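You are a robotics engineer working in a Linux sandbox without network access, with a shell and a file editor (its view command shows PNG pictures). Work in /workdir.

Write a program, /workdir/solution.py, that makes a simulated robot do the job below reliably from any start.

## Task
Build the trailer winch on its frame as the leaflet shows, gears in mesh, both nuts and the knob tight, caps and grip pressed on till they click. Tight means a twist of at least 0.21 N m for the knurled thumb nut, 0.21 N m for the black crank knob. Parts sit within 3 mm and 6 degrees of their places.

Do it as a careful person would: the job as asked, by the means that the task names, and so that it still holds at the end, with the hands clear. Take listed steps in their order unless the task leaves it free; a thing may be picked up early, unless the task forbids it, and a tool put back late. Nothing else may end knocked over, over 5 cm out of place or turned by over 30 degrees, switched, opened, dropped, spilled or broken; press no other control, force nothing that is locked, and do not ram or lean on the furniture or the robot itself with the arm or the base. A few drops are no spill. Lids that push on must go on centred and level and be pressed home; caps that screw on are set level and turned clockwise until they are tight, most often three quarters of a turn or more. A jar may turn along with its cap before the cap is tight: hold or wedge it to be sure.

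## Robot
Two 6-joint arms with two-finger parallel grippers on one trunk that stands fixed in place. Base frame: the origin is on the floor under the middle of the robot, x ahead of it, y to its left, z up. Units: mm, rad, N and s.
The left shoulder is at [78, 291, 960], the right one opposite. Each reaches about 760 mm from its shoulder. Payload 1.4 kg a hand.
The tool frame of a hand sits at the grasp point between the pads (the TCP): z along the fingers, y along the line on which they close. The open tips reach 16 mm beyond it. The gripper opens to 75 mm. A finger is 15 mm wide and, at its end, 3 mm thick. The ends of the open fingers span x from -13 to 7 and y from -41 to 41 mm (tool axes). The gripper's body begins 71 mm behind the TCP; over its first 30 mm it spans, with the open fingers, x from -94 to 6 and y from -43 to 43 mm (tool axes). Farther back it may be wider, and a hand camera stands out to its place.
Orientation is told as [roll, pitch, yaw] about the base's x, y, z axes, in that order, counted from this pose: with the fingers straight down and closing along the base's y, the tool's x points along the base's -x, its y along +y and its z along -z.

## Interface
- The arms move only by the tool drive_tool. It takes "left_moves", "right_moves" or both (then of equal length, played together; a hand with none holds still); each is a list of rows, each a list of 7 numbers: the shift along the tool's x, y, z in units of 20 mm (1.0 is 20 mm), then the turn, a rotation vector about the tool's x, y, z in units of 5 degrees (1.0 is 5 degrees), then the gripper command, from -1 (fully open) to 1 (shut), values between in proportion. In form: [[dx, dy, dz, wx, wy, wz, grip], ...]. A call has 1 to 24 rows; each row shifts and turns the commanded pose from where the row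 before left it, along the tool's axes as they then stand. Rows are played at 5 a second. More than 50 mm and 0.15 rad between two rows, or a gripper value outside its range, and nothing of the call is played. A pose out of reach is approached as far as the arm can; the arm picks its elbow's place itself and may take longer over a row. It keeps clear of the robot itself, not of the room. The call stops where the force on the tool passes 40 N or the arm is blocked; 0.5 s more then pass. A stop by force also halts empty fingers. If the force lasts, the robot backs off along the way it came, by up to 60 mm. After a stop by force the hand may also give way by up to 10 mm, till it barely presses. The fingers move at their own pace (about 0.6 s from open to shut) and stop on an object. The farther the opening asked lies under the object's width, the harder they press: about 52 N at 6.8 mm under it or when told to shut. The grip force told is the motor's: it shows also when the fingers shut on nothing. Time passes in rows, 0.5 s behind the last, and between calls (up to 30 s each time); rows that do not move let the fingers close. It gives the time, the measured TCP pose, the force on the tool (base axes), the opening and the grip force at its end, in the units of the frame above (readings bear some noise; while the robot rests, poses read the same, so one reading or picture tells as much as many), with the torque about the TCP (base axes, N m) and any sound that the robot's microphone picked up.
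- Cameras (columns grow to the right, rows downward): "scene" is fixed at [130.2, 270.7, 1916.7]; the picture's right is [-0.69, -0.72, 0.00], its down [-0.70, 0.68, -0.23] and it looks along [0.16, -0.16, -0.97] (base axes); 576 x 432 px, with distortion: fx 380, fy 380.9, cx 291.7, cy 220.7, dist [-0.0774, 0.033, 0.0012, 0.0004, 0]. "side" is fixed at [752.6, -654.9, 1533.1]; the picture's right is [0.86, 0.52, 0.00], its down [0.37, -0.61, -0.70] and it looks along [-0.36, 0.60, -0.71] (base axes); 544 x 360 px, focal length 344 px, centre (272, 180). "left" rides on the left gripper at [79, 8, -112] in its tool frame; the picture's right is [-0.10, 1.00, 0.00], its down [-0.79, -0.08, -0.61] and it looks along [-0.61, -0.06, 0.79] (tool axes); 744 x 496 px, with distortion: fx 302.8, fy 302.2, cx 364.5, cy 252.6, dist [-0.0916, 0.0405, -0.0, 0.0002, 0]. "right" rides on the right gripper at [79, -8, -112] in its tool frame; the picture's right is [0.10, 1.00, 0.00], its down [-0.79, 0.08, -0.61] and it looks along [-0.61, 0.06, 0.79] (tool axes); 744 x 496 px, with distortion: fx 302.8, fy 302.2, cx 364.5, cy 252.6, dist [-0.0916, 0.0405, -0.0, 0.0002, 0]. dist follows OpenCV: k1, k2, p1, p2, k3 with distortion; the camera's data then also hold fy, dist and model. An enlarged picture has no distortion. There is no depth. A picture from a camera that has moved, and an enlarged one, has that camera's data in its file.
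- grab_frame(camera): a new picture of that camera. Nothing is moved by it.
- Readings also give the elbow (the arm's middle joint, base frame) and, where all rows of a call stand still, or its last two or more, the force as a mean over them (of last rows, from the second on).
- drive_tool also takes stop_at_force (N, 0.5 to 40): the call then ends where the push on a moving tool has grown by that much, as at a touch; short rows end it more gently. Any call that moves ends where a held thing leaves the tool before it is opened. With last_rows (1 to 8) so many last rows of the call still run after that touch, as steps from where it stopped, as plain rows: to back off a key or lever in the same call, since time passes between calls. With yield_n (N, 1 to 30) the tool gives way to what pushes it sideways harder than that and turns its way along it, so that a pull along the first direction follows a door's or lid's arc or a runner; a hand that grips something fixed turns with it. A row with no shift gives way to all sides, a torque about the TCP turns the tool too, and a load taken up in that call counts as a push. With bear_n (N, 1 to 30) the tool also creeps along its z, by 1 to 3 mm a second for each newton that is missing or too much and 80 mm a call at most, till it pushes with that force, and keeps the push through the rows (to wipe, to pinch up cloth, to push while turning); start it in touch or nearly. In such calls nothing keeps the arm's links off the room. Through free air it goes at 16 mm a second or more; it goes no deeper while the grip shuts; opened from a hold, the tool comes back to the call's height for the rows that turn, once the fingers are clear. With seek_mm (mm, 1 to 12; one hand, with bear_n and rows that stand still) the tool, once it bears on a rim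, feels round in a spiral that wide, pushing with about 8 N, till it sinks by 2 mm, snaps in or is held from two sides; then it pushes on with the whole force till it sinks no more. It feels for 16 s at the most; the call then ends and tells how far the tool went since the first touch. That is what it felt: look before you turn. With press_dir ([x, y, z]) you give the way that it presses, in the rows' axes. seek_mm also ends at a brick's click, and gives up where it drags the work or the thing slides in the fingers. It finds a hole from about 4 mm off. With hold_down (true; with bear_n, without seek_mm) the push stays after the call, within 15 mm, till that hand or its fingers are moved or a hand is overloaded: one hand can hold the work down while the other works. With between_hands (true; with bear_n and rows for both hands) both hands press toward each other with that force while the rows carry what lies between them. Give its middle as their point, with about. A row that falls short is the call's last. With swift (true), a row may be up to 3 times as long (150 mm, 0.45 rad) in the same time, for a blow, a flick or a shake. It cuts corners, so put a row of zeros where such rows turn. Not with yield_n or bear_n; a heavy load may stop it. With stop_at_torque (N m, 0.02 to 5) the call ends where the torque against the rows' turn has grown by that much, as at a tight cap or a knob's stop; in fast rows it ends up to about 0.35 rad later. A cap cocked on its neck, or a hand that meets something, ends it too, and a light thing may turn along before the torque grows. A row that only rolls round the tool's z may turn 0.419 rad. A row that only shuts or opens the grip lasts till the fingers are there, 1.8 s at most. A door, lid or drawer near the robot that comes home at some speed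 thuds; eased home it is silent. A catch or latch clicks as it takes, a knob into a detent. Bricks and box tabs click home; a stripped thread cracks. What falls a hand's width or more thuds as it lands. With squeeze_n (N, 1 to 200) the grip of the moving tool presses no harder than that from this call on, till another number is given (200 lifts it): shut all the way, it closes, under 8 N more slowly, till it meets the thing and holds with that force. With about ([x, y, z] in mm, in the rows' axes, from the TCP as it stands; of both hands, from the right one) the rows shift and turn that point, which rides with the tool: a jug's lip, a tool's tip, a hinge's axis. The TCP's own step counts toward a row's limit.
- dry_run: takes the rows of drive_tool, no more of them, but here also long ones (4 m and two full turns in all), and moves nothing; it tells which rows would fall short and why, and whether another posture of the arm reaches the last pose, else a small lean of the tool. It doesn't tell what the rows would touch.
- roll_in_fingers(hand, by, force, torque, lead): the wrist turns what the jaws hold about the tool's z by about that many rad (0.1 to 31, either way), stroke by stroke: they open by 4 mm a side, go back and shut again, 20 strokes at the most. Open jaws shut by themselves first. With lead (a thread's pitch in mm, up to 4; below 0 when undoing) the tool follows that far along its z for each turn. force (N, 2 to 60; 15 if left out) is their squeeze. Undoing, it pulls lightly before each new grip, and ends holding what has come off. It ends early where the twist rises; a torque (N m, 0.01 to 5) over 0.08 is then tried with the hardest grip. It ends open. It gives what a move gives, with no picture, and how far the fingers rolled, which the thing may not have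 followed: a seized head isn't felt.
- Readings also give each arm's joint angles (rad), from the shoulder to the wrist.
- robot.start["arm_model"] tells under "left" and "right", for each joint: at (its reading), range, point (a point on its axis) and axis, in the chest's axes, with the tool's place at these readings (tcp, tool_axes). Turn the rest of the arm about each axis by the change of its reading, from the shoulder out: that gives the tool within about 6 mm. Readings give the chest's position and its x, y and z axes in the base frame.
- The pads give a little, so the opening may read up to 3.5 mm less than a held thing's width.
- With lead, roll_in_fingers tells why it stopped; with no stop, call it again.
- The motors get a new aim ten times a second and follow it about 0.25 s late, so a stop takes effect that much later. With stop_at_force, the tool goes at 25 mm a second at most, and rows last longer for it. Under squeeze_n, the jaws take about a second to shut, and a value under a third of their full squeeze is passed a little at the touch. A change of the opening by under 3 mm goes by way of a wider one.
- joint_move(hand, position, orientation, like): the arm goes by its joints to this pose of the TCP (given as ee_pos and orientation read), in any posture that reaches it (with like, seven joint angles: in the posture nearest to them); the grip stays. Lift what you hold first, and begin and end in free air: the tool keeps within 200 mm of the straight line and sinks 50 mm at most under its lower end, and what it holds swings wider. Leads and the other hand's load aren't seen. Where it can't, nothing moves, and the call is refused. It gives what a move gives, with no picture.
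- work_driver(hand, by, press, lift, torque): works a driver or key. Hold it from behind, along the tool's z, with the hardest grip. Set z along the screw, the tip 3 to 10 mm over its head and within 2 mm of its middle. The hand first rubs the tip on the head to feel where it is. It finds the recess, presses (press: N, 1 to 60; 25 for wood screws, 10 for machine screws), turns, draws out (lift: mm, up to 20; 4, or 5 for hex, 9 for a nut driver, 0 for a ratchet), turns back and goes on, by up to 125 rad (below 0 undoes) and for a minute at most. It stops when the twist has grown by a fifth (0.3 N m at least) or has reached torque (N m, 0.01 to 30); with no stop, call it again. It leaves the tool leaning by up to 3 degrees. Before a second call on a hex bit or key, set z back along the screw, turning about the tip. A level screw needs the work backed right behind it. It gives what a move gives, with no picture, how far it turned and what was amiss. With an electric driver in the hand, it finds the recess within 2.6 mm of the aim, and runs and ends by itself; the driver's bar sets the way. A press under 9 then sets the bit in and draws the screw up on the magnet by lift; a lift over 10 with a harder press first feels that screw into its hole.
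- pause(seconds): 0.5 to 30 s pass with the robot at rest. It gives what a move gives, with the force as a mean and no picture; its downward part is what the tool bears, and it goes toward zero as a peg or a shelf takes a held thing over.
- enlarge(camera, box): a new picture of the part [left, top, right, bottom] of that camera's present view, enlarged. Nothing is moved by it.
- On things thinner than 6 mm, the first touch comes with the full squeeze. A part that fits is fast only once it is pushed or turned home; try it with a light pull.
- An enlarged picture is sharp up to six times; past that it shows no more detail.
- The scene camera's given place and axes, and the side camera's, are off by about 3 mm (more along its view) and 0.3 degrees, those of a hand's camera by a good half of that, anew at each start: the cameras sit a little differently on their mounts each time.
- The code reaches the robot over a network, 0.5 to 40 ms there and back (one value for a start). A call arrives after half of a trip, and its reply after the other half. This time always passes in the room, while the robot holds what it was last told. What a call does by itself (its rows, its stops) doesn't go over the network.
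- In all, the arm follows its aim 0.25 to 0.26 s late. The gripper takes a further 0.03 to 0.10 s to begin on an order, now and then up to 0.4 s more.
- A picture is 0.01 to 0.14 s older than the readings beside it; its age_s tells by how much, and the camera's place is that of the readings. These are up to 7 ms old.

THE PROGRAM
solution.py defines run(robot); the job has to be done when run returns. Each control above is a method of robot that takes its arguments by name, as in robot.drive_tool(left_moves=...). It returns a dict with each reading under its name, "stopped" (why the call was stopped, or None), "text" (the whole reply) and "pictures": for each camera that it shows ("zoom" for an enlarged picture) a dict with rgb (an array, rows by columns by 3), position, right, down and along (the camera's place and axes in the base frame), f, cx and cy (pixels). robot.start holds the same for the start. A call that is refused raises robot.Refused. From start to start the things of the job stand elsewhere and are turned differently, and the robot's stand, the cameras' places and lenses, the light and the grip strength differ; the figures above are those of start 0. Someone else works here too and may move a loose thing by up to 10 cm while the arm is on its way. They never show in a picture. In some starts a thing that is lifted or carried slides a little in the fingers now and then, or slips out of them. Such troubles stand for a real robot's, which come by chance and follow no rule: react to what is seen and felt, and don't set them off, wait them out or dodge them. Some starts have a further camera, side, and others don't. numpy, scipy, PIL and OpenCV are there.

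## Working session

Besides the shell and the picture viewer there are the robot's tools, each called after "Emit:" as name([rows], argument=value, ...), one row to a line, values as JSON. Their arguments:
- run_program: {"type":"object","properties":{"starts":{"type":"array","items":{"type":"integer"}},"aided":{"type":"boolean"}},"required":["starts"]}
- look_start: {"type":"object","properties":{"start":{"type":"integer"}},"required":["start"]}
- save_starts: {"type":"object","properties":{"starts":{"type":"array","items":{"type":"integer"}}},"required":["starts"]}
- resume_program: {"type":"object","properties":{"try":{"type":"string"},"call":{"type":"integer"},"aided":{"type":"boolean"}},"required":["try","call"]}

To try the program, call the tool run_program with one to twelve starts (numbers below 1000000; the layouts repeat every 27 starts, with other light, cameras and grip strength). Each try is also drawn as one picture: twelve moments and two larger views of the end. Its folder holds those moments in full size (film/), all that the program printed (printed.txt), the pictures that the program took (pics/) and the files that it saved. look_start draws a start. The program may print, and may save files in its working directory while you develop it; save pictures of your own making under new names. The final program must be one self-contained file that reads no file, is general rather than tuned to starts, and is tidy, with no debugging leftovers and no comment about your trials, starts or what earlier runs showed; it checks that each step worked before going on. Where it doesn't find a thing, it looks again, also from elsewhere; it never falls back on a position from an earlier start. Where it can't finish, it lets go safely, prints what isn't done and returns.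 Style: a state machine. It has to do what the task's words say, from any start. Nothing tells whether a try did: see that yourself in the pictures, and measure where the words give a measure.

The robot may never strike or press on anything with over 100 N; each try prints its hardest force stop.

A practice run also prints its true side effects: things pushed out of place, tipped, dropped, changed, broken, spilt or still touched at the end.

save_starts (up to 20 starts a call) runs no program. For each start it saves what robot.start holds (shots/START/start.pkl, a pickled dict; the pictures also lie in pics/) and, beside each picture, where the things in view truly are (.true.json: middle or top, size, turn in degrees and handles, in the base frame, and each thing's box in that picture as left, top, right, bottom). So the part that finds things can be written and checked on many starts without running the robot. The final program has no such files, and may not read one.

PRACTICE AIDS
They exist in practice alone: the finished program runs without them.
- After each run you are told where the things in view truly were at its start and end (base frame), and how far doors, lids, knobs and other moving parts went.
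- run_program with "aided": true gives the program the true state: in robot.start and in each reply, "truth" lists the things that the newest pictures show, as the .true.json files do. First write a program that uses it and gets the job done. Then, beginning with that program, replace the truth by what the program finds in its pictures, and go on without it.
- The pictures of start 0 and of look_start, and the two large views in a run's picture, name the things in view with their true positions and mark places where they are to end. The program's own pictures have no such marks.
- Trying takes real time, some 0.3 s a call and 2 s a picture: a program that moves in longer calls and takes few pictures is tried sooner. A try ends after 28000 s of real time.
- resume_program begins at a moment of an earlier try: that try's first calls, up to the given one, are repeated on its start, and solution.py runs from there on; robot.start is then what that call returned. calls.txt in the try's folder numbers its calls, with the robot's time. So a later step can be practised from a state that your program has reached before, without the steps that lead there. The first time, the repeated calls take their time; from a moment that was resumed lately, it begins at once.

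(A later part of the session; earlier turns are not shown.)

```bash
cd /workdir && cat src/e_survey.py src/h_scene.py
```

```text
from d_vision import *

# ------------------------------------------------------------------ survey

AREA = np.array([[200.0, -560.0], [1000.0, 800.0]])
MAP_SCALE = 1.4    # pixels to a mm
# A round mark on each kind of thing: its middle, the radii of its edges, a colour and its radius.
MARKS = {
    "frame": ((*BEARING, 0), [7.25], "white", 45),
    "plate": ((*BEARING, 4), [9.85], "white", 17),
    "drum": ((0, 0, 51), [10.7, 27], "blue", 19),
    "cheek": ((0, 0, 2), [40], "brass", 30),
    "block": ((0, 0, 20), [], "wood", 21),
    "washer": ((0, 0, 2.5), [7.15, 16], "white", 11.5),
    "knob": ((0, 0, 16), [4.8, 8.4], "black", 11.5),
    "pawl": ((0, 0, 10), [4.55, 9], "red", 6.8),
    "bush": ((0, 0, 12.6), [7.3, 14], "brass", 10.2),
    "nut": ((0, 0, 14), [5, 14.2], "brass", 9),
    "tube": ((0, 0, 70), [4.6, 9.5], "white", 7),
    "crank": ((0, 0, 10), [5.5], "white", 9),
    "ring": ((0, 0, 10), [8.5], "steel", 12),
    "blue cap": ((0, 0, 13), [11.3], "blue", 6),
    "yellow cap": ((0, 0, 11), [8], "yellow", 4),
    "grip": ((0, 0, 64), [13.2], "black", 8),
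}
# How the round parts lie when they have fallen over: the height of the middle, and the axis's lean.
LYING = {"tube": (9.5, 90), "grip": (13.4, 90), "shaft": (11, 95.2), "nut": (14.8, 90), "bush": (14, 90),
         "knob": (15.5, 90), "blue cap": (11.5, 90), "yellow cap": (8, 90)}


def overhead_map(whole, tiles):
    """The enlarged tiles joined into one picture, as a camera looking straight down sees it."""
    eye = whole.camera[:3, 3]
    height, width = np.rint(np.ptp(AREA, axis=0) * MAP_SCALE).astype(int)
    row, column = np.mgrid[4:height:8, 4:width:8] / MAP_SCALE
    ground = np.dstack([AREA[1, 0] - row, AREA[1, 1] - column, np.full(row.shape, BENCH_Z)])

    def pixels_in(view):
        return cv2.resize(view.pixels(ground).astype(np.float32), (width, height))

    at = pixels_in(whole)
    coarse, shown = whole.sample(at), whole.inside(at)
    rgb = coarse.copy()
    for tile in tiles:
        at = pixels_in(tile)
        inside = tile.inside(at, 1)
        if inside.any():
            rgb[inside] = tile.sample(at)[inside]
            rgb[inside] *= np.median((coarse[inside] + 1) / (rgb[inside] + 1), 0)
    cy, cx = (AREA[1] - eye[:2]) * MAP_SCALE
    rgb[~shown] = 0
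    return View(dict(rgb=rgb, f=(eye[2] - BENCH_Z) * MAP_SCALE, cx=cx, cy=cy, position=eye,
                     right=(0, -1, 0), down=(-1, 0, 0), along=(0, 0, -1)))


def mark_strength(view, kind):
    """How much each pixel of the map looks like the middle of that kind's mark."""
    (_, _, z), radii, colour, colour_radius = MARKS[kind]
    scale = view.focal[0] / (view.camera[2, 3] - BENCH_Z - z)
    half = int(max(*radii, colour_radius, 0) * scale) + 3
    y, x = np.mgrid[-half:half + 1, -half:half + 1]

    def ring(radius):
        weight = np.exp(-(np.hypot(x, y) - radius * scale) ** 2)
        return weight / weight.sum()

    def edge(radius):
        return sum(cv2.filter2D(view.grain(0.8)[..., i], -1, ring(radius) * wave(2 * np.arctan2(y, x)))
                   for i, wave in enumerate((np.cos, np.sin)))

    tint = cv2.filter2D(view.likeness(view.tones, colour), -1, ring(colour_radius))
    return functools.reduce(np.minimum, map(edge, radii), 1.0) * (0.2 + tint ** 2)


def best_yaw(view, thing, centre, others=(), yaws=None):
    """The thing's pose after that turn about an upright through `centre` which fits best."""
    if yaws is None:
        period = PERIODS.get(thing.kind, 0.01)
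        yaws = np.arange(0, period, 1.5 / np.ptp(thing.shape.bounds[:, 0]))
    poses = [turned(thing.pose, centre, rot(thing.pose[:3, 2] * yaw)) for yaw in yaws]
    return max(poses, key=lambda p: view.backing(Thing(thing.kind, p), others, 1.3))


def find(view, kind, free, foot):
    """What may be things of that kind standing on the free part of the map, each with its merit."""
    if kind not in MARKS:
        return []
    mark = np.array(MARKS[kind][0], float)
    strength = mark_strength(view, kind) * free
    found, best = [], strength.max()
    while len(found) < 5 and strength.max() > 0.5 * best:
        row, column = np.unravel_index(np.argmax(strength), strength.shape)
        share = strength[row, column] / max(best, 0.4)
        cv2.circle(strength, (column, row), int(12 * MAP_SCALE), 0, -1)
        centre = view.ground((column, row), foot + mark[2])
        thing = Thing(kind, best_yaw(view, Thing(kind, pose(centre - mark)), centre))
        fit = align(view, *view.edges_of([thing], gap=1.5)[:2], thing.pose,
                    spread(2, 2, 0.01, 1e-4, 1e-4, 0.1), np.zeros(6))
        thing.correct(fit.step)
        found.append((share * fit.support * (0.3 + 0.7 * view.colour_match(thing)), thing))
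    note("find", kind, np.round([f[0] for f in found], 2))
    return found


def likeliest(found, count):
    return [thing for merit, thing in sorted(found, key=lambda f: -f[0])[:count] if merit > 0.2]


def hull_of(view, points):
    return cv2.convexHull(np.rint(view.pixels(points)).clip(-9999, 9999).astype(np.int32))


def cover(view, free, thing):
    """Takes what the thing hides off the free part of the map."""
    rods = [[(*p, z) for p in circle(radius + 1, (x, y))[::4] for z in (foot, top)]
            for x, y, radius, foot, top in thing.shape.rods]
    boxes = [list(itertools.product(*box.reshape(2, 3).T)) for box in thing.shape.boxes]
    for corners in rods + boxes:
        cv2.fillConvexPoly(free, hull_of(view, apply(thing.pose, corners)), 0)


def outlines(mask, width):
    """The outlines of the mask's patches that are wider than that, the largest first."""
    kernel = cv2.getStructuringElement(cv2.MORPH_ELLIPSE, (int(width * MAP_SCALE) | 1,) * 2)
    mask = cv2.morphologyEx(mask.astype(np.uint8), cv2.MORPH_OPEN, kernel)
    found, _ = cv2.findContours(mask, cv2.RETR_EXTERNAL, cv2.CHAIN_APPROX_NONE)
    return sorted(found, key=cv2.contourArea, reverse=True)


def overlap(view, thing, outline):
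    """How well the thing's silhouette and that patch of the map cover each other, from 0 to 1."""
    beside, patch = np.ones(view.rgb.shape[:2], np.uint8), np.zeros(view.rgb.shape[:2], np.uint8)
    cover(view, beside, thing)
    cv2.fillPoly(patch, [outline], 1)
    return np.sum(patch > beside) / np.sum(patch >= beside)


def find_lying(view, kind, free):
    """What may be parts of that kind that have fallen over, each with its merit."""
    if kind not in LYING:
        return []
    (height, lean), size, found = LYING[kind], np.ptp(SHAPES[kind].bounds, axis=0), []
    odd = cv2.blur(view.likeness(view.tones, "bench"), (3, 3)) < 0.3
    for outline in outlines(free & odd, 7)[:12]:
        box = view.ground(cv2.boxPoints(cv2.minAreaRect(outline)), BENCH_Z + height)
        sides = box - np.roll(box, 1, 0)
        if not 0.6 < norm(sides).max() / size.max() < 1.5:
            continue
        for way in sides[np.abs(norm(sides) / size[2] - 1.05) < 0.5]:
            pivot, doubt = upright(*box.mean(0), bearing(way)), spread(size[2] / 16, 1, 0.01, 1e-4, 1e-4, 4 / size.max())
            place = pivot @ pose(axes=ry(lean * DEG)) @ pose(-UP * size[2] / 2)
            points, ways, _ = view.edges_of([Thing(kind, place)], gap=1.5)
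            if len(points) > 12:
                fit = align(view, points, ways, pivot, doubt, search(view, points, ways, pivot, doubt))
                thing = Thing(kind, pivot @ nudge(fit.step) @ inv(pivot) @ place)
                found.append(((0.2 + 0.6 * fit.support) * overlap(view, thing, outline), thing))
                note("  lying", kind, thing.at, fit.support, found[-1][0])
    return found


def find_bench(view):
    """The bench's top on the map, less the leaflet; its corners; and the leaflet."""
    green = view.likeness(view.tones, "bench") > 0.5
    rim = cv2.convexHull(outlines(green, 8)[0])
    free = cv2.fillConvexPoly(np.zeros(green.shape, np.uint8), rim, 1)
    sheet = max(outlines(free & ~green, 30)[:2], key=lambda o: -o[:, 0, 1].mean())
    cv2.fillPoly(free, [sheet], 0)
    points = view.ground(sheet[:, 0], BENCH_Z)
    chords = [(a, b) for a, b in zip(points[::10], np.roll(points, -300, 0)[::10])
              if unit(b - a)[1] < -0.8]
    on_line = max((np.abs((points - a) @ unit(np.cross(UP, b - a))) < 2 for a, b in chords),
                  key=np.sum)
    foot = points[on_line]
    left, right = foot[np.argmax(foot[:, 1])], foot[np.argmin(foot[:, 1])]
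    leaflet = Thing("leaflet", upright(*(left + right) / 2, bearing(right - left)))
    corners = view.ground(cv2.boxPoints(cv2.minAreaRect(rim)), BENCH_Z)[:, :2]
    return free, corners, leaflet
from g_arm import *

# ------------------------------------------------------------------- scene

FOOT_HEIGHTS = {"frame": FRAME_HEIGHT, "plate": 14.0, "washer": 19.0, "shaft": 4.0}
PAIRS = ("washer", "nut", "tube")
FINEST = 4.5    # pixels to a mm; finer pictures show more than the shapes know of
ENOUGH = 0.2    # the support from which a thing counts as seen


def standing_doubt(thing, shift, rise=0.15, lean=0.001):
    """The doubt about a thing that rests within about that shift of its place."""
    length = np.ptp(thing.shape.bounds[:, 2 * thing.lying])
    turn = shift / length if thing.kind in PERIODS or thing.lying else 1e-3
    carry = adjoint(pose(UP * thing.lying * length / 2, thing.pose[:3, :3].T))
    return carry @ spread(shift, shift, rise, lean, lean, turn) @ carry.T


def corners_of(thing):
    return apply(thing.pose, list(itertools.product(*thing.shape.bounds.T)))


def sight_floor(view, points):
    """A pivot on the line of sight to these points, and the errors that one picture leaves there."""
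    centre = points.mean(0)
    sight = centre - view.camera[:3, 3]
    across = unit(np.cross(view.camera[:3, 1], sight))
    pivot = pose(centre, np.c_[across, np.cross(unit(sight), across), unit(sight)])
    size = np.sqrt(np.mean(norm(points - centre) ** 2))
    error = np.hypot(0.12, 0.25 * norm(sight) / view.focal[0])
    return pivot, spread(1, 1, 0.7 * norm(sight) / size, 1.5 / size, 1.5 / size, 1 / size) * error ** 2


class Scene:
    """What is known of the bench and the arms, and the looking that keeps it true."""

    def __init__(self, robot):
        self.robot = robot
        self.tracker = Tracker()
        self.arms = [Arm(robot, hand, self.tracker) for hand in SIDES]
        self.arms[1].partner, self.arms[0].partner = self.arms
        self.things = []
        self.leaflet = self.corners = None

    def all(self, *kinds):
        return [thing for thing in self.things if thing.kind in kinds]

    def one(self, kind):
        return self.all(kind)[0]

    def add(self, thing, doubt):
        self.things.append(thing)
        self.tracker.enter(thing, doubt)

    def obstacles(self, *left_out):
        fixed = [self.leaflet, Thing("trunk", np.eye(4))]
        return [thing for thing in self.things + fixed if thing and thing not in left_out]

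    def screens(self):
        """All that may hide something from a camera."""
        return self.things + [piece for arm in self.arms for piece in arm.gripper()]

    # -- the camera overhead

    def overhead(self):
        whole = View(self.robot.grab_frame(camera="scene")["pictures"]["scene"])
        ground = np.mgrid[200:841:20, -560:801:20, 740:801:60].reshape(3, -1).T
        at = whole.pixels(ground)
        at, size = at[whole.inside(at, 0)], whole.size // 4
        low, tiles = np.floor(at.min(0)), []
        for cell in np.unique((at - low) // (size - 4), axis=0):
            corner = np.clip(low + cell * (size - 4) - 2, 0, whole.size - size)
            tiles.append(self.enlarge("scene", np.r_[corner, corner + size]))
        return overhead_map(whole, tiles)

    def enlarge(self, camera, box):
        reply = self.robot.enlarge(camera=camera, box=[int(edge) for edge in box])
        return View(reply["pictures"]["zoom"])

    def lacking(self, kind):
        return 1 + (kind in PAIRS) - len(self.all(kind))

    def survey(self, sought):
        """Finds all that is not built in; of the sought kind, it keeps only what it sees."""
        view = self.overhead()
        free, self.corners, self.leaflet = find_bench(view)
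        loose = [t for t in self.things if t.kind != "frame" and (not t.carrier or t.carrier in self.all("block"))]
        for thing in self.things:
            if thing not in loose:
                cover(view, free, thing)
        self.things = [t for t in self.things if t not in loose or t.kind != sought]
        for kind in MARKS:
            known = [thing for thing in self.all(kind) if thing in loose]
            wanted = self.lacking(kind) + len(known)
            if not wanted or kind == sought and kind in LYING:
                continue
            for new in likeliest(find(view, kind, free, BENCH_Z + FOOT_HEIGHTS.get(kind, 0)), wanted):
                cover(view, free, new)
                if known and (not self.lacking(kind) or min(norm(old.at - new.at) for old in known) < 10):
                    self.renew(known, new)
                else:
                    self.add(new, standing_doubt(new, 1.5))
        if self.lacking("frame"):
            raise Lost("the frame is not in sight")
        for _ in range(self.lacking(sought)):
            self.seek(view, sought)
        self.add_holders()

    def renew(self, known, new):
        """Moves the nearest of the known things to where the new one was found."""
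        thing = min(known, key=lambda old: norm(old.at - new.at))
        known.remove(thing)
        thing.local = new.local
        self.tracker.enter(thing, standing_doubt(thing, 1.5))

    def seek(self, view, kind):
        """Looks on a map for a thing of that kind: on the bench, on the frame, or fallen over."""
        frame = self.one("frame")
        bench, deck = np.zeros((2, *view.rgb.shape[:2]), np.uint8)
        cv2.fillConvexPoly(bench, hull_of(view, np.c_[self.corners, np.full(4, BENCH_Z)]), 1)
        bench = cv2.erode(bench, np.ones((17, 17), np.uint8))
        cv2.fillConvexPoly(deck, hull_of(view, apply(frame.pose, np.c_[rounded(250, 114), np.zeros(4)])), 1)
        for thing in (*self.things, self.leaflet):
            if thing.kind not in ("stand", "rack") or kind in LYING:
                cover(view, bench, thing)
            if thing is not frame:
                cover(view, deck, thing)
        for thing in likeliest(find(view, kind, bench, BENCH_Z + FOOT_HEIGHTS.get(kind, 0))
                               + find(view, kind, deck, frame.at[2]) + find_lying(view, kind, bench), 1):
            self.add(thing, standing_doubt(thing, 2.0))

    def add_holders(self):
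        """Adds what follows from the things found: the holders, and the shaft in its block."""
        washers = [washer.at for washer in self.all("washer") if not washer.carrier]
        if self.lacking("stand") and len(washers) == 2:
            stand = Thing("stand", upright(*np.mean(washers, 0)[:2], BENCH_Z, bearing(np.subtract(*washers))))
            self.add(stand, standing_doubt(stand, 1.5))
        if self.lacking("rack") and self.all("plate"):
            rack = Thing("rack", raised(self.one("plate").pose, -FOOT_HEIGHTS["plate"]))
            self.add(rack, standing_doubt(rack, 2.0))
        if self.lacking("shaft") and self.all("block"):
            shaft = Thing("shaft", pose(UP * FOOT_HEIGHTS["shaft"]), self.one("block"))
            self.add(shaft, spread(0.4, 0.4, 0.3, 0.01, 0.01, 0.01))

    # -- the cameras on the hands

    def picture(self, arm, points=None):
        """A hand's picture, enlarged round these points; and its camera's pose on the eye."""
        view, lens = None, arm.lens
        arm.rest()
        arm.partner.rest()
        if points is not None:
            at = lens.lens(apply(inv(arm.eye.pose @ arm.mount), points)).clip(0, lens.size)
            half = lens.size * np.clip(((np.ptp(at, axis=0) + 16) / lens.size).max(), 1 / 6, 1) / 2
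            middle = np.clip((at.min(0) + at.max(0)) / 2, half, lens.size - half)
            if half[0] < 0.35 * lens.size[0]:
                view = self.enlarge(arm.hand, np.r_[middle - half, middle + half])
        view = view or View(self.robot.grab_frame(camera=arm.hand)["pictures"][arm.hand])
        arm.observe(view.camera @ inv(arm.mount))
        view.eye, view.mount = arm.eye, arm.mount
        if points is not None:
            view.shrink(FINEST * norm(np.mean(points, 0) - self.aimed(view).camera[:3, 3]) / view.focal[0])
        view.screens = [t for t in self.screens() if t.kind != "palm" or norm(t.at - arm.at) > 1]
        return self.aimed(view)

    @staticmethod
    def aimed(view):
        view.camera = view.eye.pose @ view.mount
        return view

    def match(self, view, things, extra=None):
        """Fits the things, as one body, to the picture. Gives the support and what to accept."""
        points, ways, _ = self.aimed(view).edges_of(things, view.screens)
        if len(points) < 12:
            return 0.0, None
        pivot, floor = sight_floor(view, points)
        slopes = np.mean([self.tracker.slopes(thing, view.eye, pivot) for thing in things], 0)
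        doubt = self.tracker.expect(slopes) + floor * len(things)
        if extra is not None:
            carry = adjoint(inv(pivot) @ things[0].pose)
            doubt = doubt + carry @ extra @ carry.T
        fit = align(view, points, ways, pivot, doubt, search(view, points, ways, pivot, doubt))
        oddness = fit.step @ np.linalg.solve(doubt, fit.step)
        note("   fit", [t.kind for t in things][:2], len(points), "sup %.2f odd %.1f" % (fit.support, oddness),
             fit.step * (1, 1, 1, 57.3, 57.3, 57.3), "wide" if extra is not None else "")
        return fit.support - 0.002 * oddness * max(1, 120 / len(points)), (slopes, fit.step, doubt, fit.spread)

    def sight(self, view, thing, extra=None):
        """Updates on the thing if it shows; `extra` is how far it may have moved unnoticed."""
        support, finding = self.match(view, [thing])
        if extra is not None:
            wider, other = self.match(view, [thing], extra)
            if wider > max(ENOUGH, 1.12 * support + 0.02):
                self.tracker.loosen(thing, extra)
                self.tracker.accept(*other)
                self.tracker.loosen(thing, extra / 16)
                support, finding = self.match(view, [thing])
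        if support > ENOUGH:
            self.tracker.accept(*finding)
        return support

    def find_among(self, view, thing, poses):
        """Moves the thing's model to that one of these poses which fits the picture best."""
        def support(place):
            self.tracker.hand_over(thing, thing.carrier, place)
            return self.match(view, [thing])[0]

        self.tracker.hand_over(thing, thing.carrier, max(poses, key=support))

    def find_turn(self, view, thing):
        """Finds how the thing is turned about its axis and, if it has fallen over, which end is which."""
        if thing.lying:
            middle = apply(thing.pose, thing.shape.bounds.mean(0))
            self.find_among(view, thing, [thing.pose, turned(thing.pose, middle, rz(np.pi))])
        if thing.kind not in PERIODS:
            return
        period = PERIODS[thing.kind]
        count = int(period / (12 * DEG)) + 1
        self.tracker.loosen(thing, spread(0, 0, 0, 0, 0, period / count / 3))
        yaws = wrap(np.arange(count) * period / count, period)
        self.find_among(view, thing, [thing.pose @ pose(axes=rz(yaw)) for yaw in yaws])

    def look_at(self, arm, thing, extra=None, any_turn=False):
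        view = self.picture(arm, corners_of(thing))
        if any_turn:
            self.find_turn(view, thing)
        support = self.sight(view, thing, extra)
        show(self.aimed(view), [thing])  # DEV
        return support > ENOUGH

    def look_around(self, arm, together=False):
        """Takes the arm's bearings from all that stands in its wide view."""
        view = self.picture(arm)
        standing = [t for t in self.things if t.carrier is None and t.kind not in ("rack", "shaft")]
        if together:
            support, finding = self.match(view, standing)
            if support > 0.5 * ENOUGH:
                self.tracker.accept(*finding)
        owner = self.aimed(view).edges_of(standing, view.screens)[2]
        counts = np.bincount(owner, minlength=len(standing))
        supports = {standing[i]: self.sight(view, standing[i]) for i in np.argsort(-counts) if counts[i] > 30}
        show(self.aimed(view), standing)  # DEV
        return supports

    def look_at_fingers(self, arm):
        """Learns how the camera sits on its hand."""
        fingers = arm.gripper()[:2]
        edges = [(apply(f.pose, f.shape.rims[:, 0]), f.shape.rims[:, 1] @ f.pose[:3, :3].T) for f in fingers]
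        points, ways = (np.vstack(part) for part in zip(*edges))
        view = self.picture(arm, points)
        pivot, floor = sight_floor(view, points)
        slopes = self.tracker.slopes(arm, arm.eye, pivot)
        doubt = self.tracker.expect(slopes) + floor
        fit = align(view, points, ways, pivot, doubt, search(view, points, ways, pivot, doubt))
        note("fingers", arm.hand, fit.support, fit.step)
        if fit.support > ENOUGH:
            self.tracker.accept(slopes, fit.step, doubt, fit.spread)
```

```bash
cd /workdir && cat src/m_fastening.py dev/drv.py dev/drv2.py dev/hook.py
```

```text
from l_skills import *

# --------------------------------------------------------------- fastening

PITCH = 1.25
TIGHT = 0.5    # N m as read, which includes the joints' friction
STROKE_STEP = 8 * DEG
STROKE_TIPS = (0, 0, 5)


def plan_press(scene, thing):
    """The arm and the tool pose that press on the thing's top with the least give in the wrist."""
    top = apply(thing.pose, UP * thing.shape.height)
    things, options = neighbours(scene, top, thing), []
    for arm, heading, tilt in itertools.product(scene.arms, range(0, 360, 10), range(0, 36, 4)):
        tool = tool_at(top, heading * DEG, tilt * DEG)
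        tool = shifted(tool, (top - apply(tool, (min(1 + tilt, 6), 0, 16))) * (1, 1, 0))
        cost = strain(arm, tool, raised(tool, 15))
        if cost < np.inf:
            levers = jacobian(arm.frames(arm.solve(tool)), top)[2, 3:]
            options.append((cost + crowding(room_for(raised(tool, -5), 0, things)) + norm(levers) / 20, arm, tool))
    if not options:
        raise Stopped("out of reach")
    return min(options, key=lambda option: option[0])[1:]


def press(scene, thing):
    """Presses on the thing with shut fingers; tells whether it clicked."""
    arm, tool = plan_press(scene, thing)
    on_top = inv(thing.pose) @ tool
    reach_over(scene, arm, tool, 22)
    scene.look_at(arm, thing)
    top = apply(thing.pose, UP * thing.shape.height)
    tool = shifted(tool, top - apply(tool @ inv(on_top), UP * thing.shape.height))
    arm.opening, arm.squeeze, tip = 0, SQUEEZE, apply(inv(tool), top)
    arm.slide(raised(tool, 7), 4)
    arm.settle(tool, tip, above=6, within=1.0)
    arm.sink(arm.at[2] - tool[2, 3] + 1, 5)
    clicked = push_till_click(arm, raised(tool, -2), tip, (8, 14, 20, 26, 32))
    arm.slide(raised(arm.pose, 25))
    arm.grip(45)
    return clicked


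def plan_stroke(scene, arm, step, thing, keep_off=None):
    """The longest clockwise run of tool poses, on the seated part, through which the arm can turn it."""
    hold, seat = HOLDS[thing.kind][0], seat_of(scene, step)
    things, best, merit = neighbours(scene, seat[:3, 3], thing), [], -np.inf
    ahead = bearing(seat[:3, 3] - arm.foot[:3, 3]) - yaw_of(seat)

    def fits(tool):
        ends = seat @ tool, raised(seat @ tool, step.depth)
        return (strain(arm, *ends) < 1.5 and room_for(ends[0], hold.width + 12, things) > 3.5
                and (keep_off is None or gap_between(swept(arm, map(arm.solve, ends)), keep_off) > ARMS_APART))

    for tilt in range(-5, 41, 5):
        tools = [tool_at(STROKE_TIPS, ahead - k * STROKE_STEP, tilt * DEG) for k in range(-11, 12)]
        for good, run in itertools.groupby(tools, fits):
            run = list(run)
            if good and len(run) - abs(tilt) / 4 > merit:
                best, merit = run, len(run) - abs(tilt) / 4
    return merit, best


def plan_brace(scene, arm, keep_off):
    """A grasp of the crank's pin that leaves the other hand as much room as it can."""
    crank, hold = scene.one("crank"), Hold((*CRANK_PIN, 20), 10)
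    things = neighbours(scene, apply(crank.pose, hold.tips), crank)

    def cost(grasp):
        tool = crank.pose @ grasp.tool
        cost = strain(arm, tool, raised(tool, 50))
        if cost == np.inf:
            return cost
        gap = gap_between(swept(arm, [arm.solve(tool)]), keep_off)
        return cost + crowding(room_for(tool, grasp.opening, things)) + 0.3 * grasp.tilt - min(gap, 30) / 8

    grasps = [Grasp(arm, hold, tool_at(hold.tips, heading, tilt))
              for heading in np.arange(90, 271, 15) * DEG for tilt in np.arange(30, 81, 10) * DEG]
    best = min(grasps, key=cost)
    return best if cost(best) < np.inf else None


class Screwing:
    """Runs a nut or the knob down its thread; for the knob, the other hand holds the crank."""

    def __init__(self, scene, step, thing):
        self.scene, self.step, self.thing = scene, step, thing
        self.width = HOLDS[thing.kind][0].width
        _, self.tools, self.arm, self.brace = max(map(self.plan, scene.arms), key=lambda plan: plan[0])
        if len(self.tools) < 4:
            raise Stopped("no room to turn")
        note("  strokes", self.arm.hand, len(self.tools) * 8 - 8, "tilt", 180 - lean_of(self.tools[0]) / DEG,
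             self.brace and self.brace.tilt / DEG)

    def plan(self, arm):
        scene = self.scene
        merit, tools = plan_stroke(scene, arm, self.step, self.thing)
        if self.step.guide != "shaft" or not tools:
            return merit, tools, arm, None
        brace = plan_brace(scene, arm.partner, swept(arm, map(arm.solve, seat_of(scene, self.step) @ tools)))
        if not brace:
            return -np.inf, [], arm, None
        bracing = swept(arm.partner, [arm.partner.solve(scene.one("crank").pose @ brace.tool)])
        return *plan_stroke(scene, arm, self.step, self.thing, bracing), arm, brace

    @property
    def height(self):
        return apply(inv(seat_of(self.scene, self.step)), self.thing.at)[2]

    def place(self, index, above=0.0):
        centre = seat_of(self.scene, self.step)[:3, 3] + UP * (max(self.height, 0) + above)
        return pose(centre, self.axes) @ self.tools[index]

    def path(self, above=0.0):
        return [self.arm.reach(self.place(index, above)) for index in range(len(self.tools))]

    def get_ready(self):
        scene, arm = self.scene, self.arm
        self.axes = seat_of(scene, self.step)[:3, :3]
        if self.brace:
            self.hold_crank()
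        arm.opening = self.width + 14
        arm.anchor()
        route = plan_route(scene, arm, self.path(30)[0])
        if not self.brace:
            make_way(scene, arm.partner, swept(arm, route + self.path()))
        arm.follow(route)
        self.look()
        arm.slide(self.place(0, 4))
        arm.settle(self.place(0), within=2)

    def hold_crank(self):
        """Grips the crank's pin, and brings the crank in line with the frame."""
        frame, shaft, crank = map(self.scene.one, ("frame", "shaft", "crank"))
        close_on(self.scene, crank, self.brace, PLAY["crank"])
        on_hexagon = yaw_of(crank.local) - wrap(yaw_of(crank.local), 60 * DEG)
        crank.local = upright(0, 0, self.step.seat - 10, on_hexagon)
        askew = yaw_of(inv(frame.pose) @ crank.pose)
        shaft.local = shaft.local @ pose(axes=rz(-np.clip(askew, -8 * DEG, 8 * DEG)))
        self.steady()

    def steady(self):
        """Has the other hand hold the crank level and in its place."""
        if self.brace:
            holder, tool = self.brace.arm, self.scene.one("crank").pose @ self.brace.tool
            holder.play(holder.line(tool, 5))

    def look(self):
        scene, thing = self.scene, self.thing
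        scene.tracker.loosen(thing, spread(0.5, 0.5, 0.7, 0.01, 0.01, 0.01))
        if not scene.look_at(self.arm, thing, spread(1.5, 1.5, 2, 0.03, 0.03, 0.05), thing.kind in PERIODS):
            raise Lost(f"the {thing.kind} is not on its thread")
        note("  height %.2f" % self.height)

    def pinch(self, squeeze):
        self.arm.aim = self.arm.q
        self.arm.grip(0, squeeze)
        if abs(self.arm.width + 1 - self.width) > 4.5:
            raise Lost(f"the fingers missed the {self.thing.kind}")

    def open(self):
        self.arm.aim = self.arm.q
        self.arm.grip(self.width + 14)

    def twist(self):
        """The torque with which the part resists, in N m."""
        arm = self.arm
        return arm.torque[2] + np.cross(arm.at - self.thing.at, arm.force)[2] / 1000

    def stroke(self):
        """Turns the part through one stroke; tells whether it came up against its seat."""
        arm, path = self.arm, self.path()
        start = arm.at - self.place(0)[:3, 3]  # DEV
        self.pinch(22)
        try:
            arm.follow(path[1:], stop_at_torque=0.15)
            seated = self.twist() > 0.25
        except Stopped:
            seated = True
        note("  stroke", seated, "twist %.2f" % self.twist(), arm.force, arm.width, start, arm.at - self.place(-1)[:3, 3])
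        self.open()
        if not seated:
            self.thing.correct(np.r_[-UP * PITCH * (len(path) - 1) * STROKE_STEP / (2 * np.pi), 0, 0, 0])
        return seated

    def go_back(self, index, looking):
        arm, path = self.arm, self.path(0.5)
        arm.anchor()
        now = np.argmin(norm(np.array(path) - arm.q))
        arm.follow([path[k] for k in np.linspace(now, index, abs(now - index) + 1).astype(int)])
        if looking:
            self.look()
        arm.settle(self.place(index), within=2.8)

    def tighten(self):
        """Twists the part with a firm grip, a little at a time; tells whether it is tight."""
        arm, index = self.arm, max(len(self.tools) // 2 - 4, 0)
        self.steady()
        self.go_back(index, looking=True)
        seated = self.height < 5
        self.pinch(45)
        start, centre, lag, gone, firm = arm.pose, self.thing.at.copy(), 5 * DEG, 0.0, 0
        room = min(len(self.tools) - 1 - index, 9) * STROKE_STEP
        while gone + lag < room and lag < 12 * DEG and firm < 2:
            arm.play([arm.reach(turned(start, centre, rz(-gone - lag)))] * 2)
            gained = -rotvec(arm.pose @ inv(start))[2] - gone
            firm += self.twist() >= TIGHT
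            gone, lag = gone + gained, lag + DEG * (gained < 1.5 * DEG and self.twist() < TIGHT)
            note("  twist %.2f gone %.1f lag %.1f" % (self.twist(), gone / DEG, lag / DEG), arm.torque, arm.force, arm.width,
                 arm.partner.force, arm.partner.at)
        self.open()
        return firm == 2 and seated

    def run_down(self):
        """Tells whether the part is tight on its seat."""
        stroke, trials = (len(self.tools) - 1) * STROKE_STEP, 0
        for count in range(1, int(11 * 2 * np.pi / stroke)):
            if self.stroke():
                trials += 1
                if self.tighten():
                    return True
                if trials > 8:
                    break
            self.go_back(0, looking=count % 3 == 0)
        return False

    def leave(self):
        self.arm.slide(raised(self.arm.pose, 40))
        if self.brace:
            holder, crank = self.brace.arm, self.scene.one("crank")
            make_way(self.scene, self.arm, swept(holder, [holder.q, holder.reach(raised(holder.pose, 50))]))
            holder.shiver(holder.reach(crank.pose @ self.brace.tool), 6)
            holder.aim = holder.q
            holder.grip(self.brace.opening + 10)
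            holder.slide(raised(holder.pose, 50))
            self.scene.tracker.loosen(crank, PLAY["crank"] / 4)
            watch(self.scene, holder, crank, PLAY["crank"])
import sys; sys.path.insert(0,'/workdir/dev')
import hook,traceback
from n_main import *
SUB={}
SKIP=('ring','yellow cap','bush','nut','blue cap','cheek','washer','knob')
def run(robot):
    robot=hook.attach(robot)
    real=Builder.give_up
    def give_up(b):
        if b.todo and b.step.kind in SKIP and len(b.todo)>1 and not any(a.held for a in b.scene.arms):
            note('SKIPPED',b.step.kind); print('skipped',b.step.kind,b.mishaps[-1])
            if b.fitting: b.done.append(b.thing)
            b.todo.pop(0); b.fitting=None; b.mishaps=[]; b.tried=[]; return b.recover
        return real(b)
    Builder.give_up=give_up
    try:
        st=hook.restore()
        if st is None:
            b=Builder(robot); name='survey'
            if hook.start_number() in SUB: b.todo=[STEPS[i] for i in SUB[hook.start_number()]]
        else: b,name=st
        b.run(getattr(b,name))
    except Exception: note(traceback.format_exc()); print(traceback.format_exc()[-300:])
    finally: robot.save()
import sys; sys.path.insert(0,'/workdir/dev')
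import hook,traceback
from n_main import *
# (step index, mode): far = fetch the farthest only; lie/flat/deck = practice drop; search = hands' search
JOBS={18:[(12,'far'),(16,'far')],9:[(12,'far')],14:[(5,'far')],4:[(6,'far')],
      0:[(8,'lie'),(17,'lie'),(4,'lie')],2:[(0,'flat'),(6,'deck'),(7,'search'),(10,'flat')]}
def drop(b,mode):
    sc,arm,th=b.scene,b.arm,b.thing
    if mode=='deck': P=[sc.one('frame').pose@upright(60,25,0,y*DEG) for y in range(0,360,15)]
    elif th.kind=='plate': P=[b.origin@upright(25,20,0,0.15)]
    else: P=free_spots(sc,th,th.at)
    tools=[raised(p,25)@inv(th.local) for p in P]
    if mode=='lie': tools=[t@pose(axes=ry(a)) for t in tools for a in(-.6,.6)]
    tool=min(tools,key=lambda t:strain(arm,t)+crowding(room_for(t,60,sc.obstacles(th)))-clearance(apply(t@th.local,part_skin(th.kind))*(1,1,0)+745*UP,sc.obstacles(th),80)/20)
    reach_over(sc,arm,tool,10); arm.slide(tool); note('PRACTICE DROP',mode,th.at); arm.grip(70); arm.slide(raised(arm.pose,40)); arm.grip(0)
hook.CAP=500
def run(robot):
    robot=hook.attach(robot)
    try:
        st=hook.restore()
        if st is None:
            b=Builder(robot); name='survey'; b.jobs=JOBS[hook.start_number()]; b.todo=[STEPS[i] for i,m in b.jobs]; b.dropped=set()
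        else: b,name=st
        mode=lambda:b.jobs[-len(b.todo)][1]
        fit0,choose0,pass0=Builder.fit,Builder.choose,Builder.pass_on
        def maybe_drop():
            if mode() in('lie','flat','deck') and len(b.todo) not in b.dropped: b.dropped.add(len(b.todo)); drop(b,mode())
        def pass_on(b): maybe_drop(); return pass0(b)
        def fit(b):
            maybe_drop()
            if mode()=='far' or b.step.kind in('grip','plate'): note('HELD OK'); set_down(b.scene,b.arm,b.origin); return b.tick_off
            return fit0(b)
        def choose(b):
            if mode()=='search' and len(b.todo) not in b.dropped:
                b.dropped.add(len(b.todo)); t=b.spare_parts()[0]; note('FORGET',t.at); b.scene.things.remove(t)
            n=choose0(b)
            if mode()=='far': b.thing=max(b.spare_parts(),key=lambda t:min(norm(t.at-a.foot[:3,3]) for a in b.scene.arms))
            return n
        Builder.fit,Builder.choose,Builder.pass_on=fit,choose,pass_on
        import k_steps,n_main
        seat0=k_steps.seat_of
        def seat_of(sc,step,yaw=0.0):
            if step.guide!='frame': return sc.one('frame').pose@upright(32.5+115*(step.guide=='crank'),0,step.seat+(95 if step.guide=='crank' else -15),yaw*(step.kind!='crank'))
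            return seat0(sc,step,yaw)
        k_steps.seat_of=n_main.seat_of=seat_of
        b.run(getattr(b,name))
    except Exception: note(traceback.format_exc()); print(traceback.format_exc()[-300:])
    finally: robot.save()
"""Development harness: call log, notes with sim time, overlays."""
import sys,os,pickle,time,json,glob,importlib
sys.path[:0]=['/workdir/src','/workdir/dev']
import numpy as np,cv2
np.set_printoptions(precision=2,suppress=True,linewidth=200)
class Log:
    def __init__(s,robot): s.r=robot; s.log=[]; s.start=robot.start; s.Refused=robot.Refused; s.time=robot.start['time_s']; s.truth=robot.start.get('truth'); s.count=0
    def __getattr__(s,n):
        if n.startswith('__'): raise AttributeError(n)
        def f(**k):
            if s.time>CAP: raise TimeoutError('sim cap')
            r=getattr(s.r,n)(**k); s.count+=1; s.log.append((n,k,{a:b for a,b in r.items() if a!='pictures'})); s.time=r.get('time_s',s.time)
            if r.get('truth'): s.truth=r['truth']
            odd=[l for l in r['text'].split('\n') if n not in('enlarge','grab_frame') and l and not l.startswith(('left_','right_','time_s','chest','left joints allow','right joints allow'))]
            odd=[l for l in odd if 'stops so far' not in l and 'every row is in reach' not in l]
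            if odd: note('  REPLY',*odd)
            return r
        return f
    def save(s): pickle.dump(s.log,open('log.pkl','wb'))
R=None; F=None; CAP=3600
def note(*a):
    global F
    if F is None: F=open('notes.txt','w')
    print(f'[{R.count} {R.time:.0f}]' if R else '',*a,file=F,flush=True)
import a_geometry; a_geometry.note=note
def attach(robot):
    global R; R=Log(robot); return R
def show(view,things,tag=''):
    from util import draw
    os.makedirs('ov',exist_ok=True)
    if R and R.truth and len(things)<6:
        for t in things:
            G=[g for g in R.truth if NAMES.get(t.kind,'#') in g['name']]
            if G:
                o={'pawl':-13,'crank':56}.get(t.kind,0); c=a_geometry.apply(t.pose,(o,0,t.shape.height/2)); g=min(G,key=lambda g:np.linalg.norm(c-g['centre']))
                from c_parts import PERIODS
                note('     TRUTH',t.kind,'err',c-g['centre'],'yaw %.1f'%(np.degrees(a_geometry.wrap(a_geometry.yaw_of(t.pose)-np.radians(g['yaw']),PERIODS[t.kind])) if t.kind in PERIODS else 0),g['centre'],g['foot_top_z'],'lean %.1f'%np.degrees(a_geometry.lean_of(t.pose)))
    with open('obs.pkl','ab') as f: pickle.dump((R.count,view.camera,[(t.kind,t.pose,type(t.carrier).__name__) for t in things],[(t.kind,t.pose) for t in getattr(view,'screens',()) if t not in things]),f)
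    cv2.imwrite(f'ov/{R.count if R else 0:04d}_{things[0].kind.replace(" ","")}{tag}.jpg',draw(view,things,getattr(view,'screens',())),[1,90])
a_geometry.show=show
class P(pickle.Pickler):
    def persistent_id(s,o): return 'robot' if isinstance(o,Log) else None
class U(pickle.Unpickler):
    def persistent_load(s,i): return R
def last_reading():
    for n,k,r in reversed(R.log):
        if 'left_ee_pos' in r: return r
    return R.start
def checkpoint(obj,label=''):
    os.makedirs('ck',exist_ok=True); r=last_reading(); name=f'ck/{R.count:04d}'
    with open(name+'.pkl','wb') as f: P(f).dump(obj)
    json.dump([R.count,R.time,r['left_ee_pos']+r['right_ee_pos']],open(name+'.json','w')); note('CHECKPOINT',label); R.save()
def start_number(): return int(os.getcwd().split('start')[-1].split('_')[0])
def restore():
    if R.start['time_s']<1: return None
    best=[]
    for f in glob.glob(f'/workdir/runs/*_start{start_number()}/ck/*.json')+glob.glob(f'/workdir/runs/*_start{start_number()}_*/ck/*.json'):
        c,t,p=json.load(open(f)); best.append((round(abs(t-R.start['time_s'])+np.abs(np.array(p)-(R.start['left_ee_pos']+R.start['right_ee_pos'])).sum(),1),f,c))
    d,f,R.count=min(best); note('RESTORED',f,d)
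    return U(open(f[:-4]+'pkl','rb')).load()
def load(f): return U(open(f,'rb')).load()
a_geometry.checkpoint=checkpoint
NAMES={'washer':'washer','drum':'strap drum','cheek':'cheek','shaft':'pinion','ring':'ratchet','pawl':'red pawl','tube':'tube','plate':'side plate','bush':'bush','crank':'winch crank','nut':'thumb nut','knob':'knob','yellow cap':'yellow'}
```

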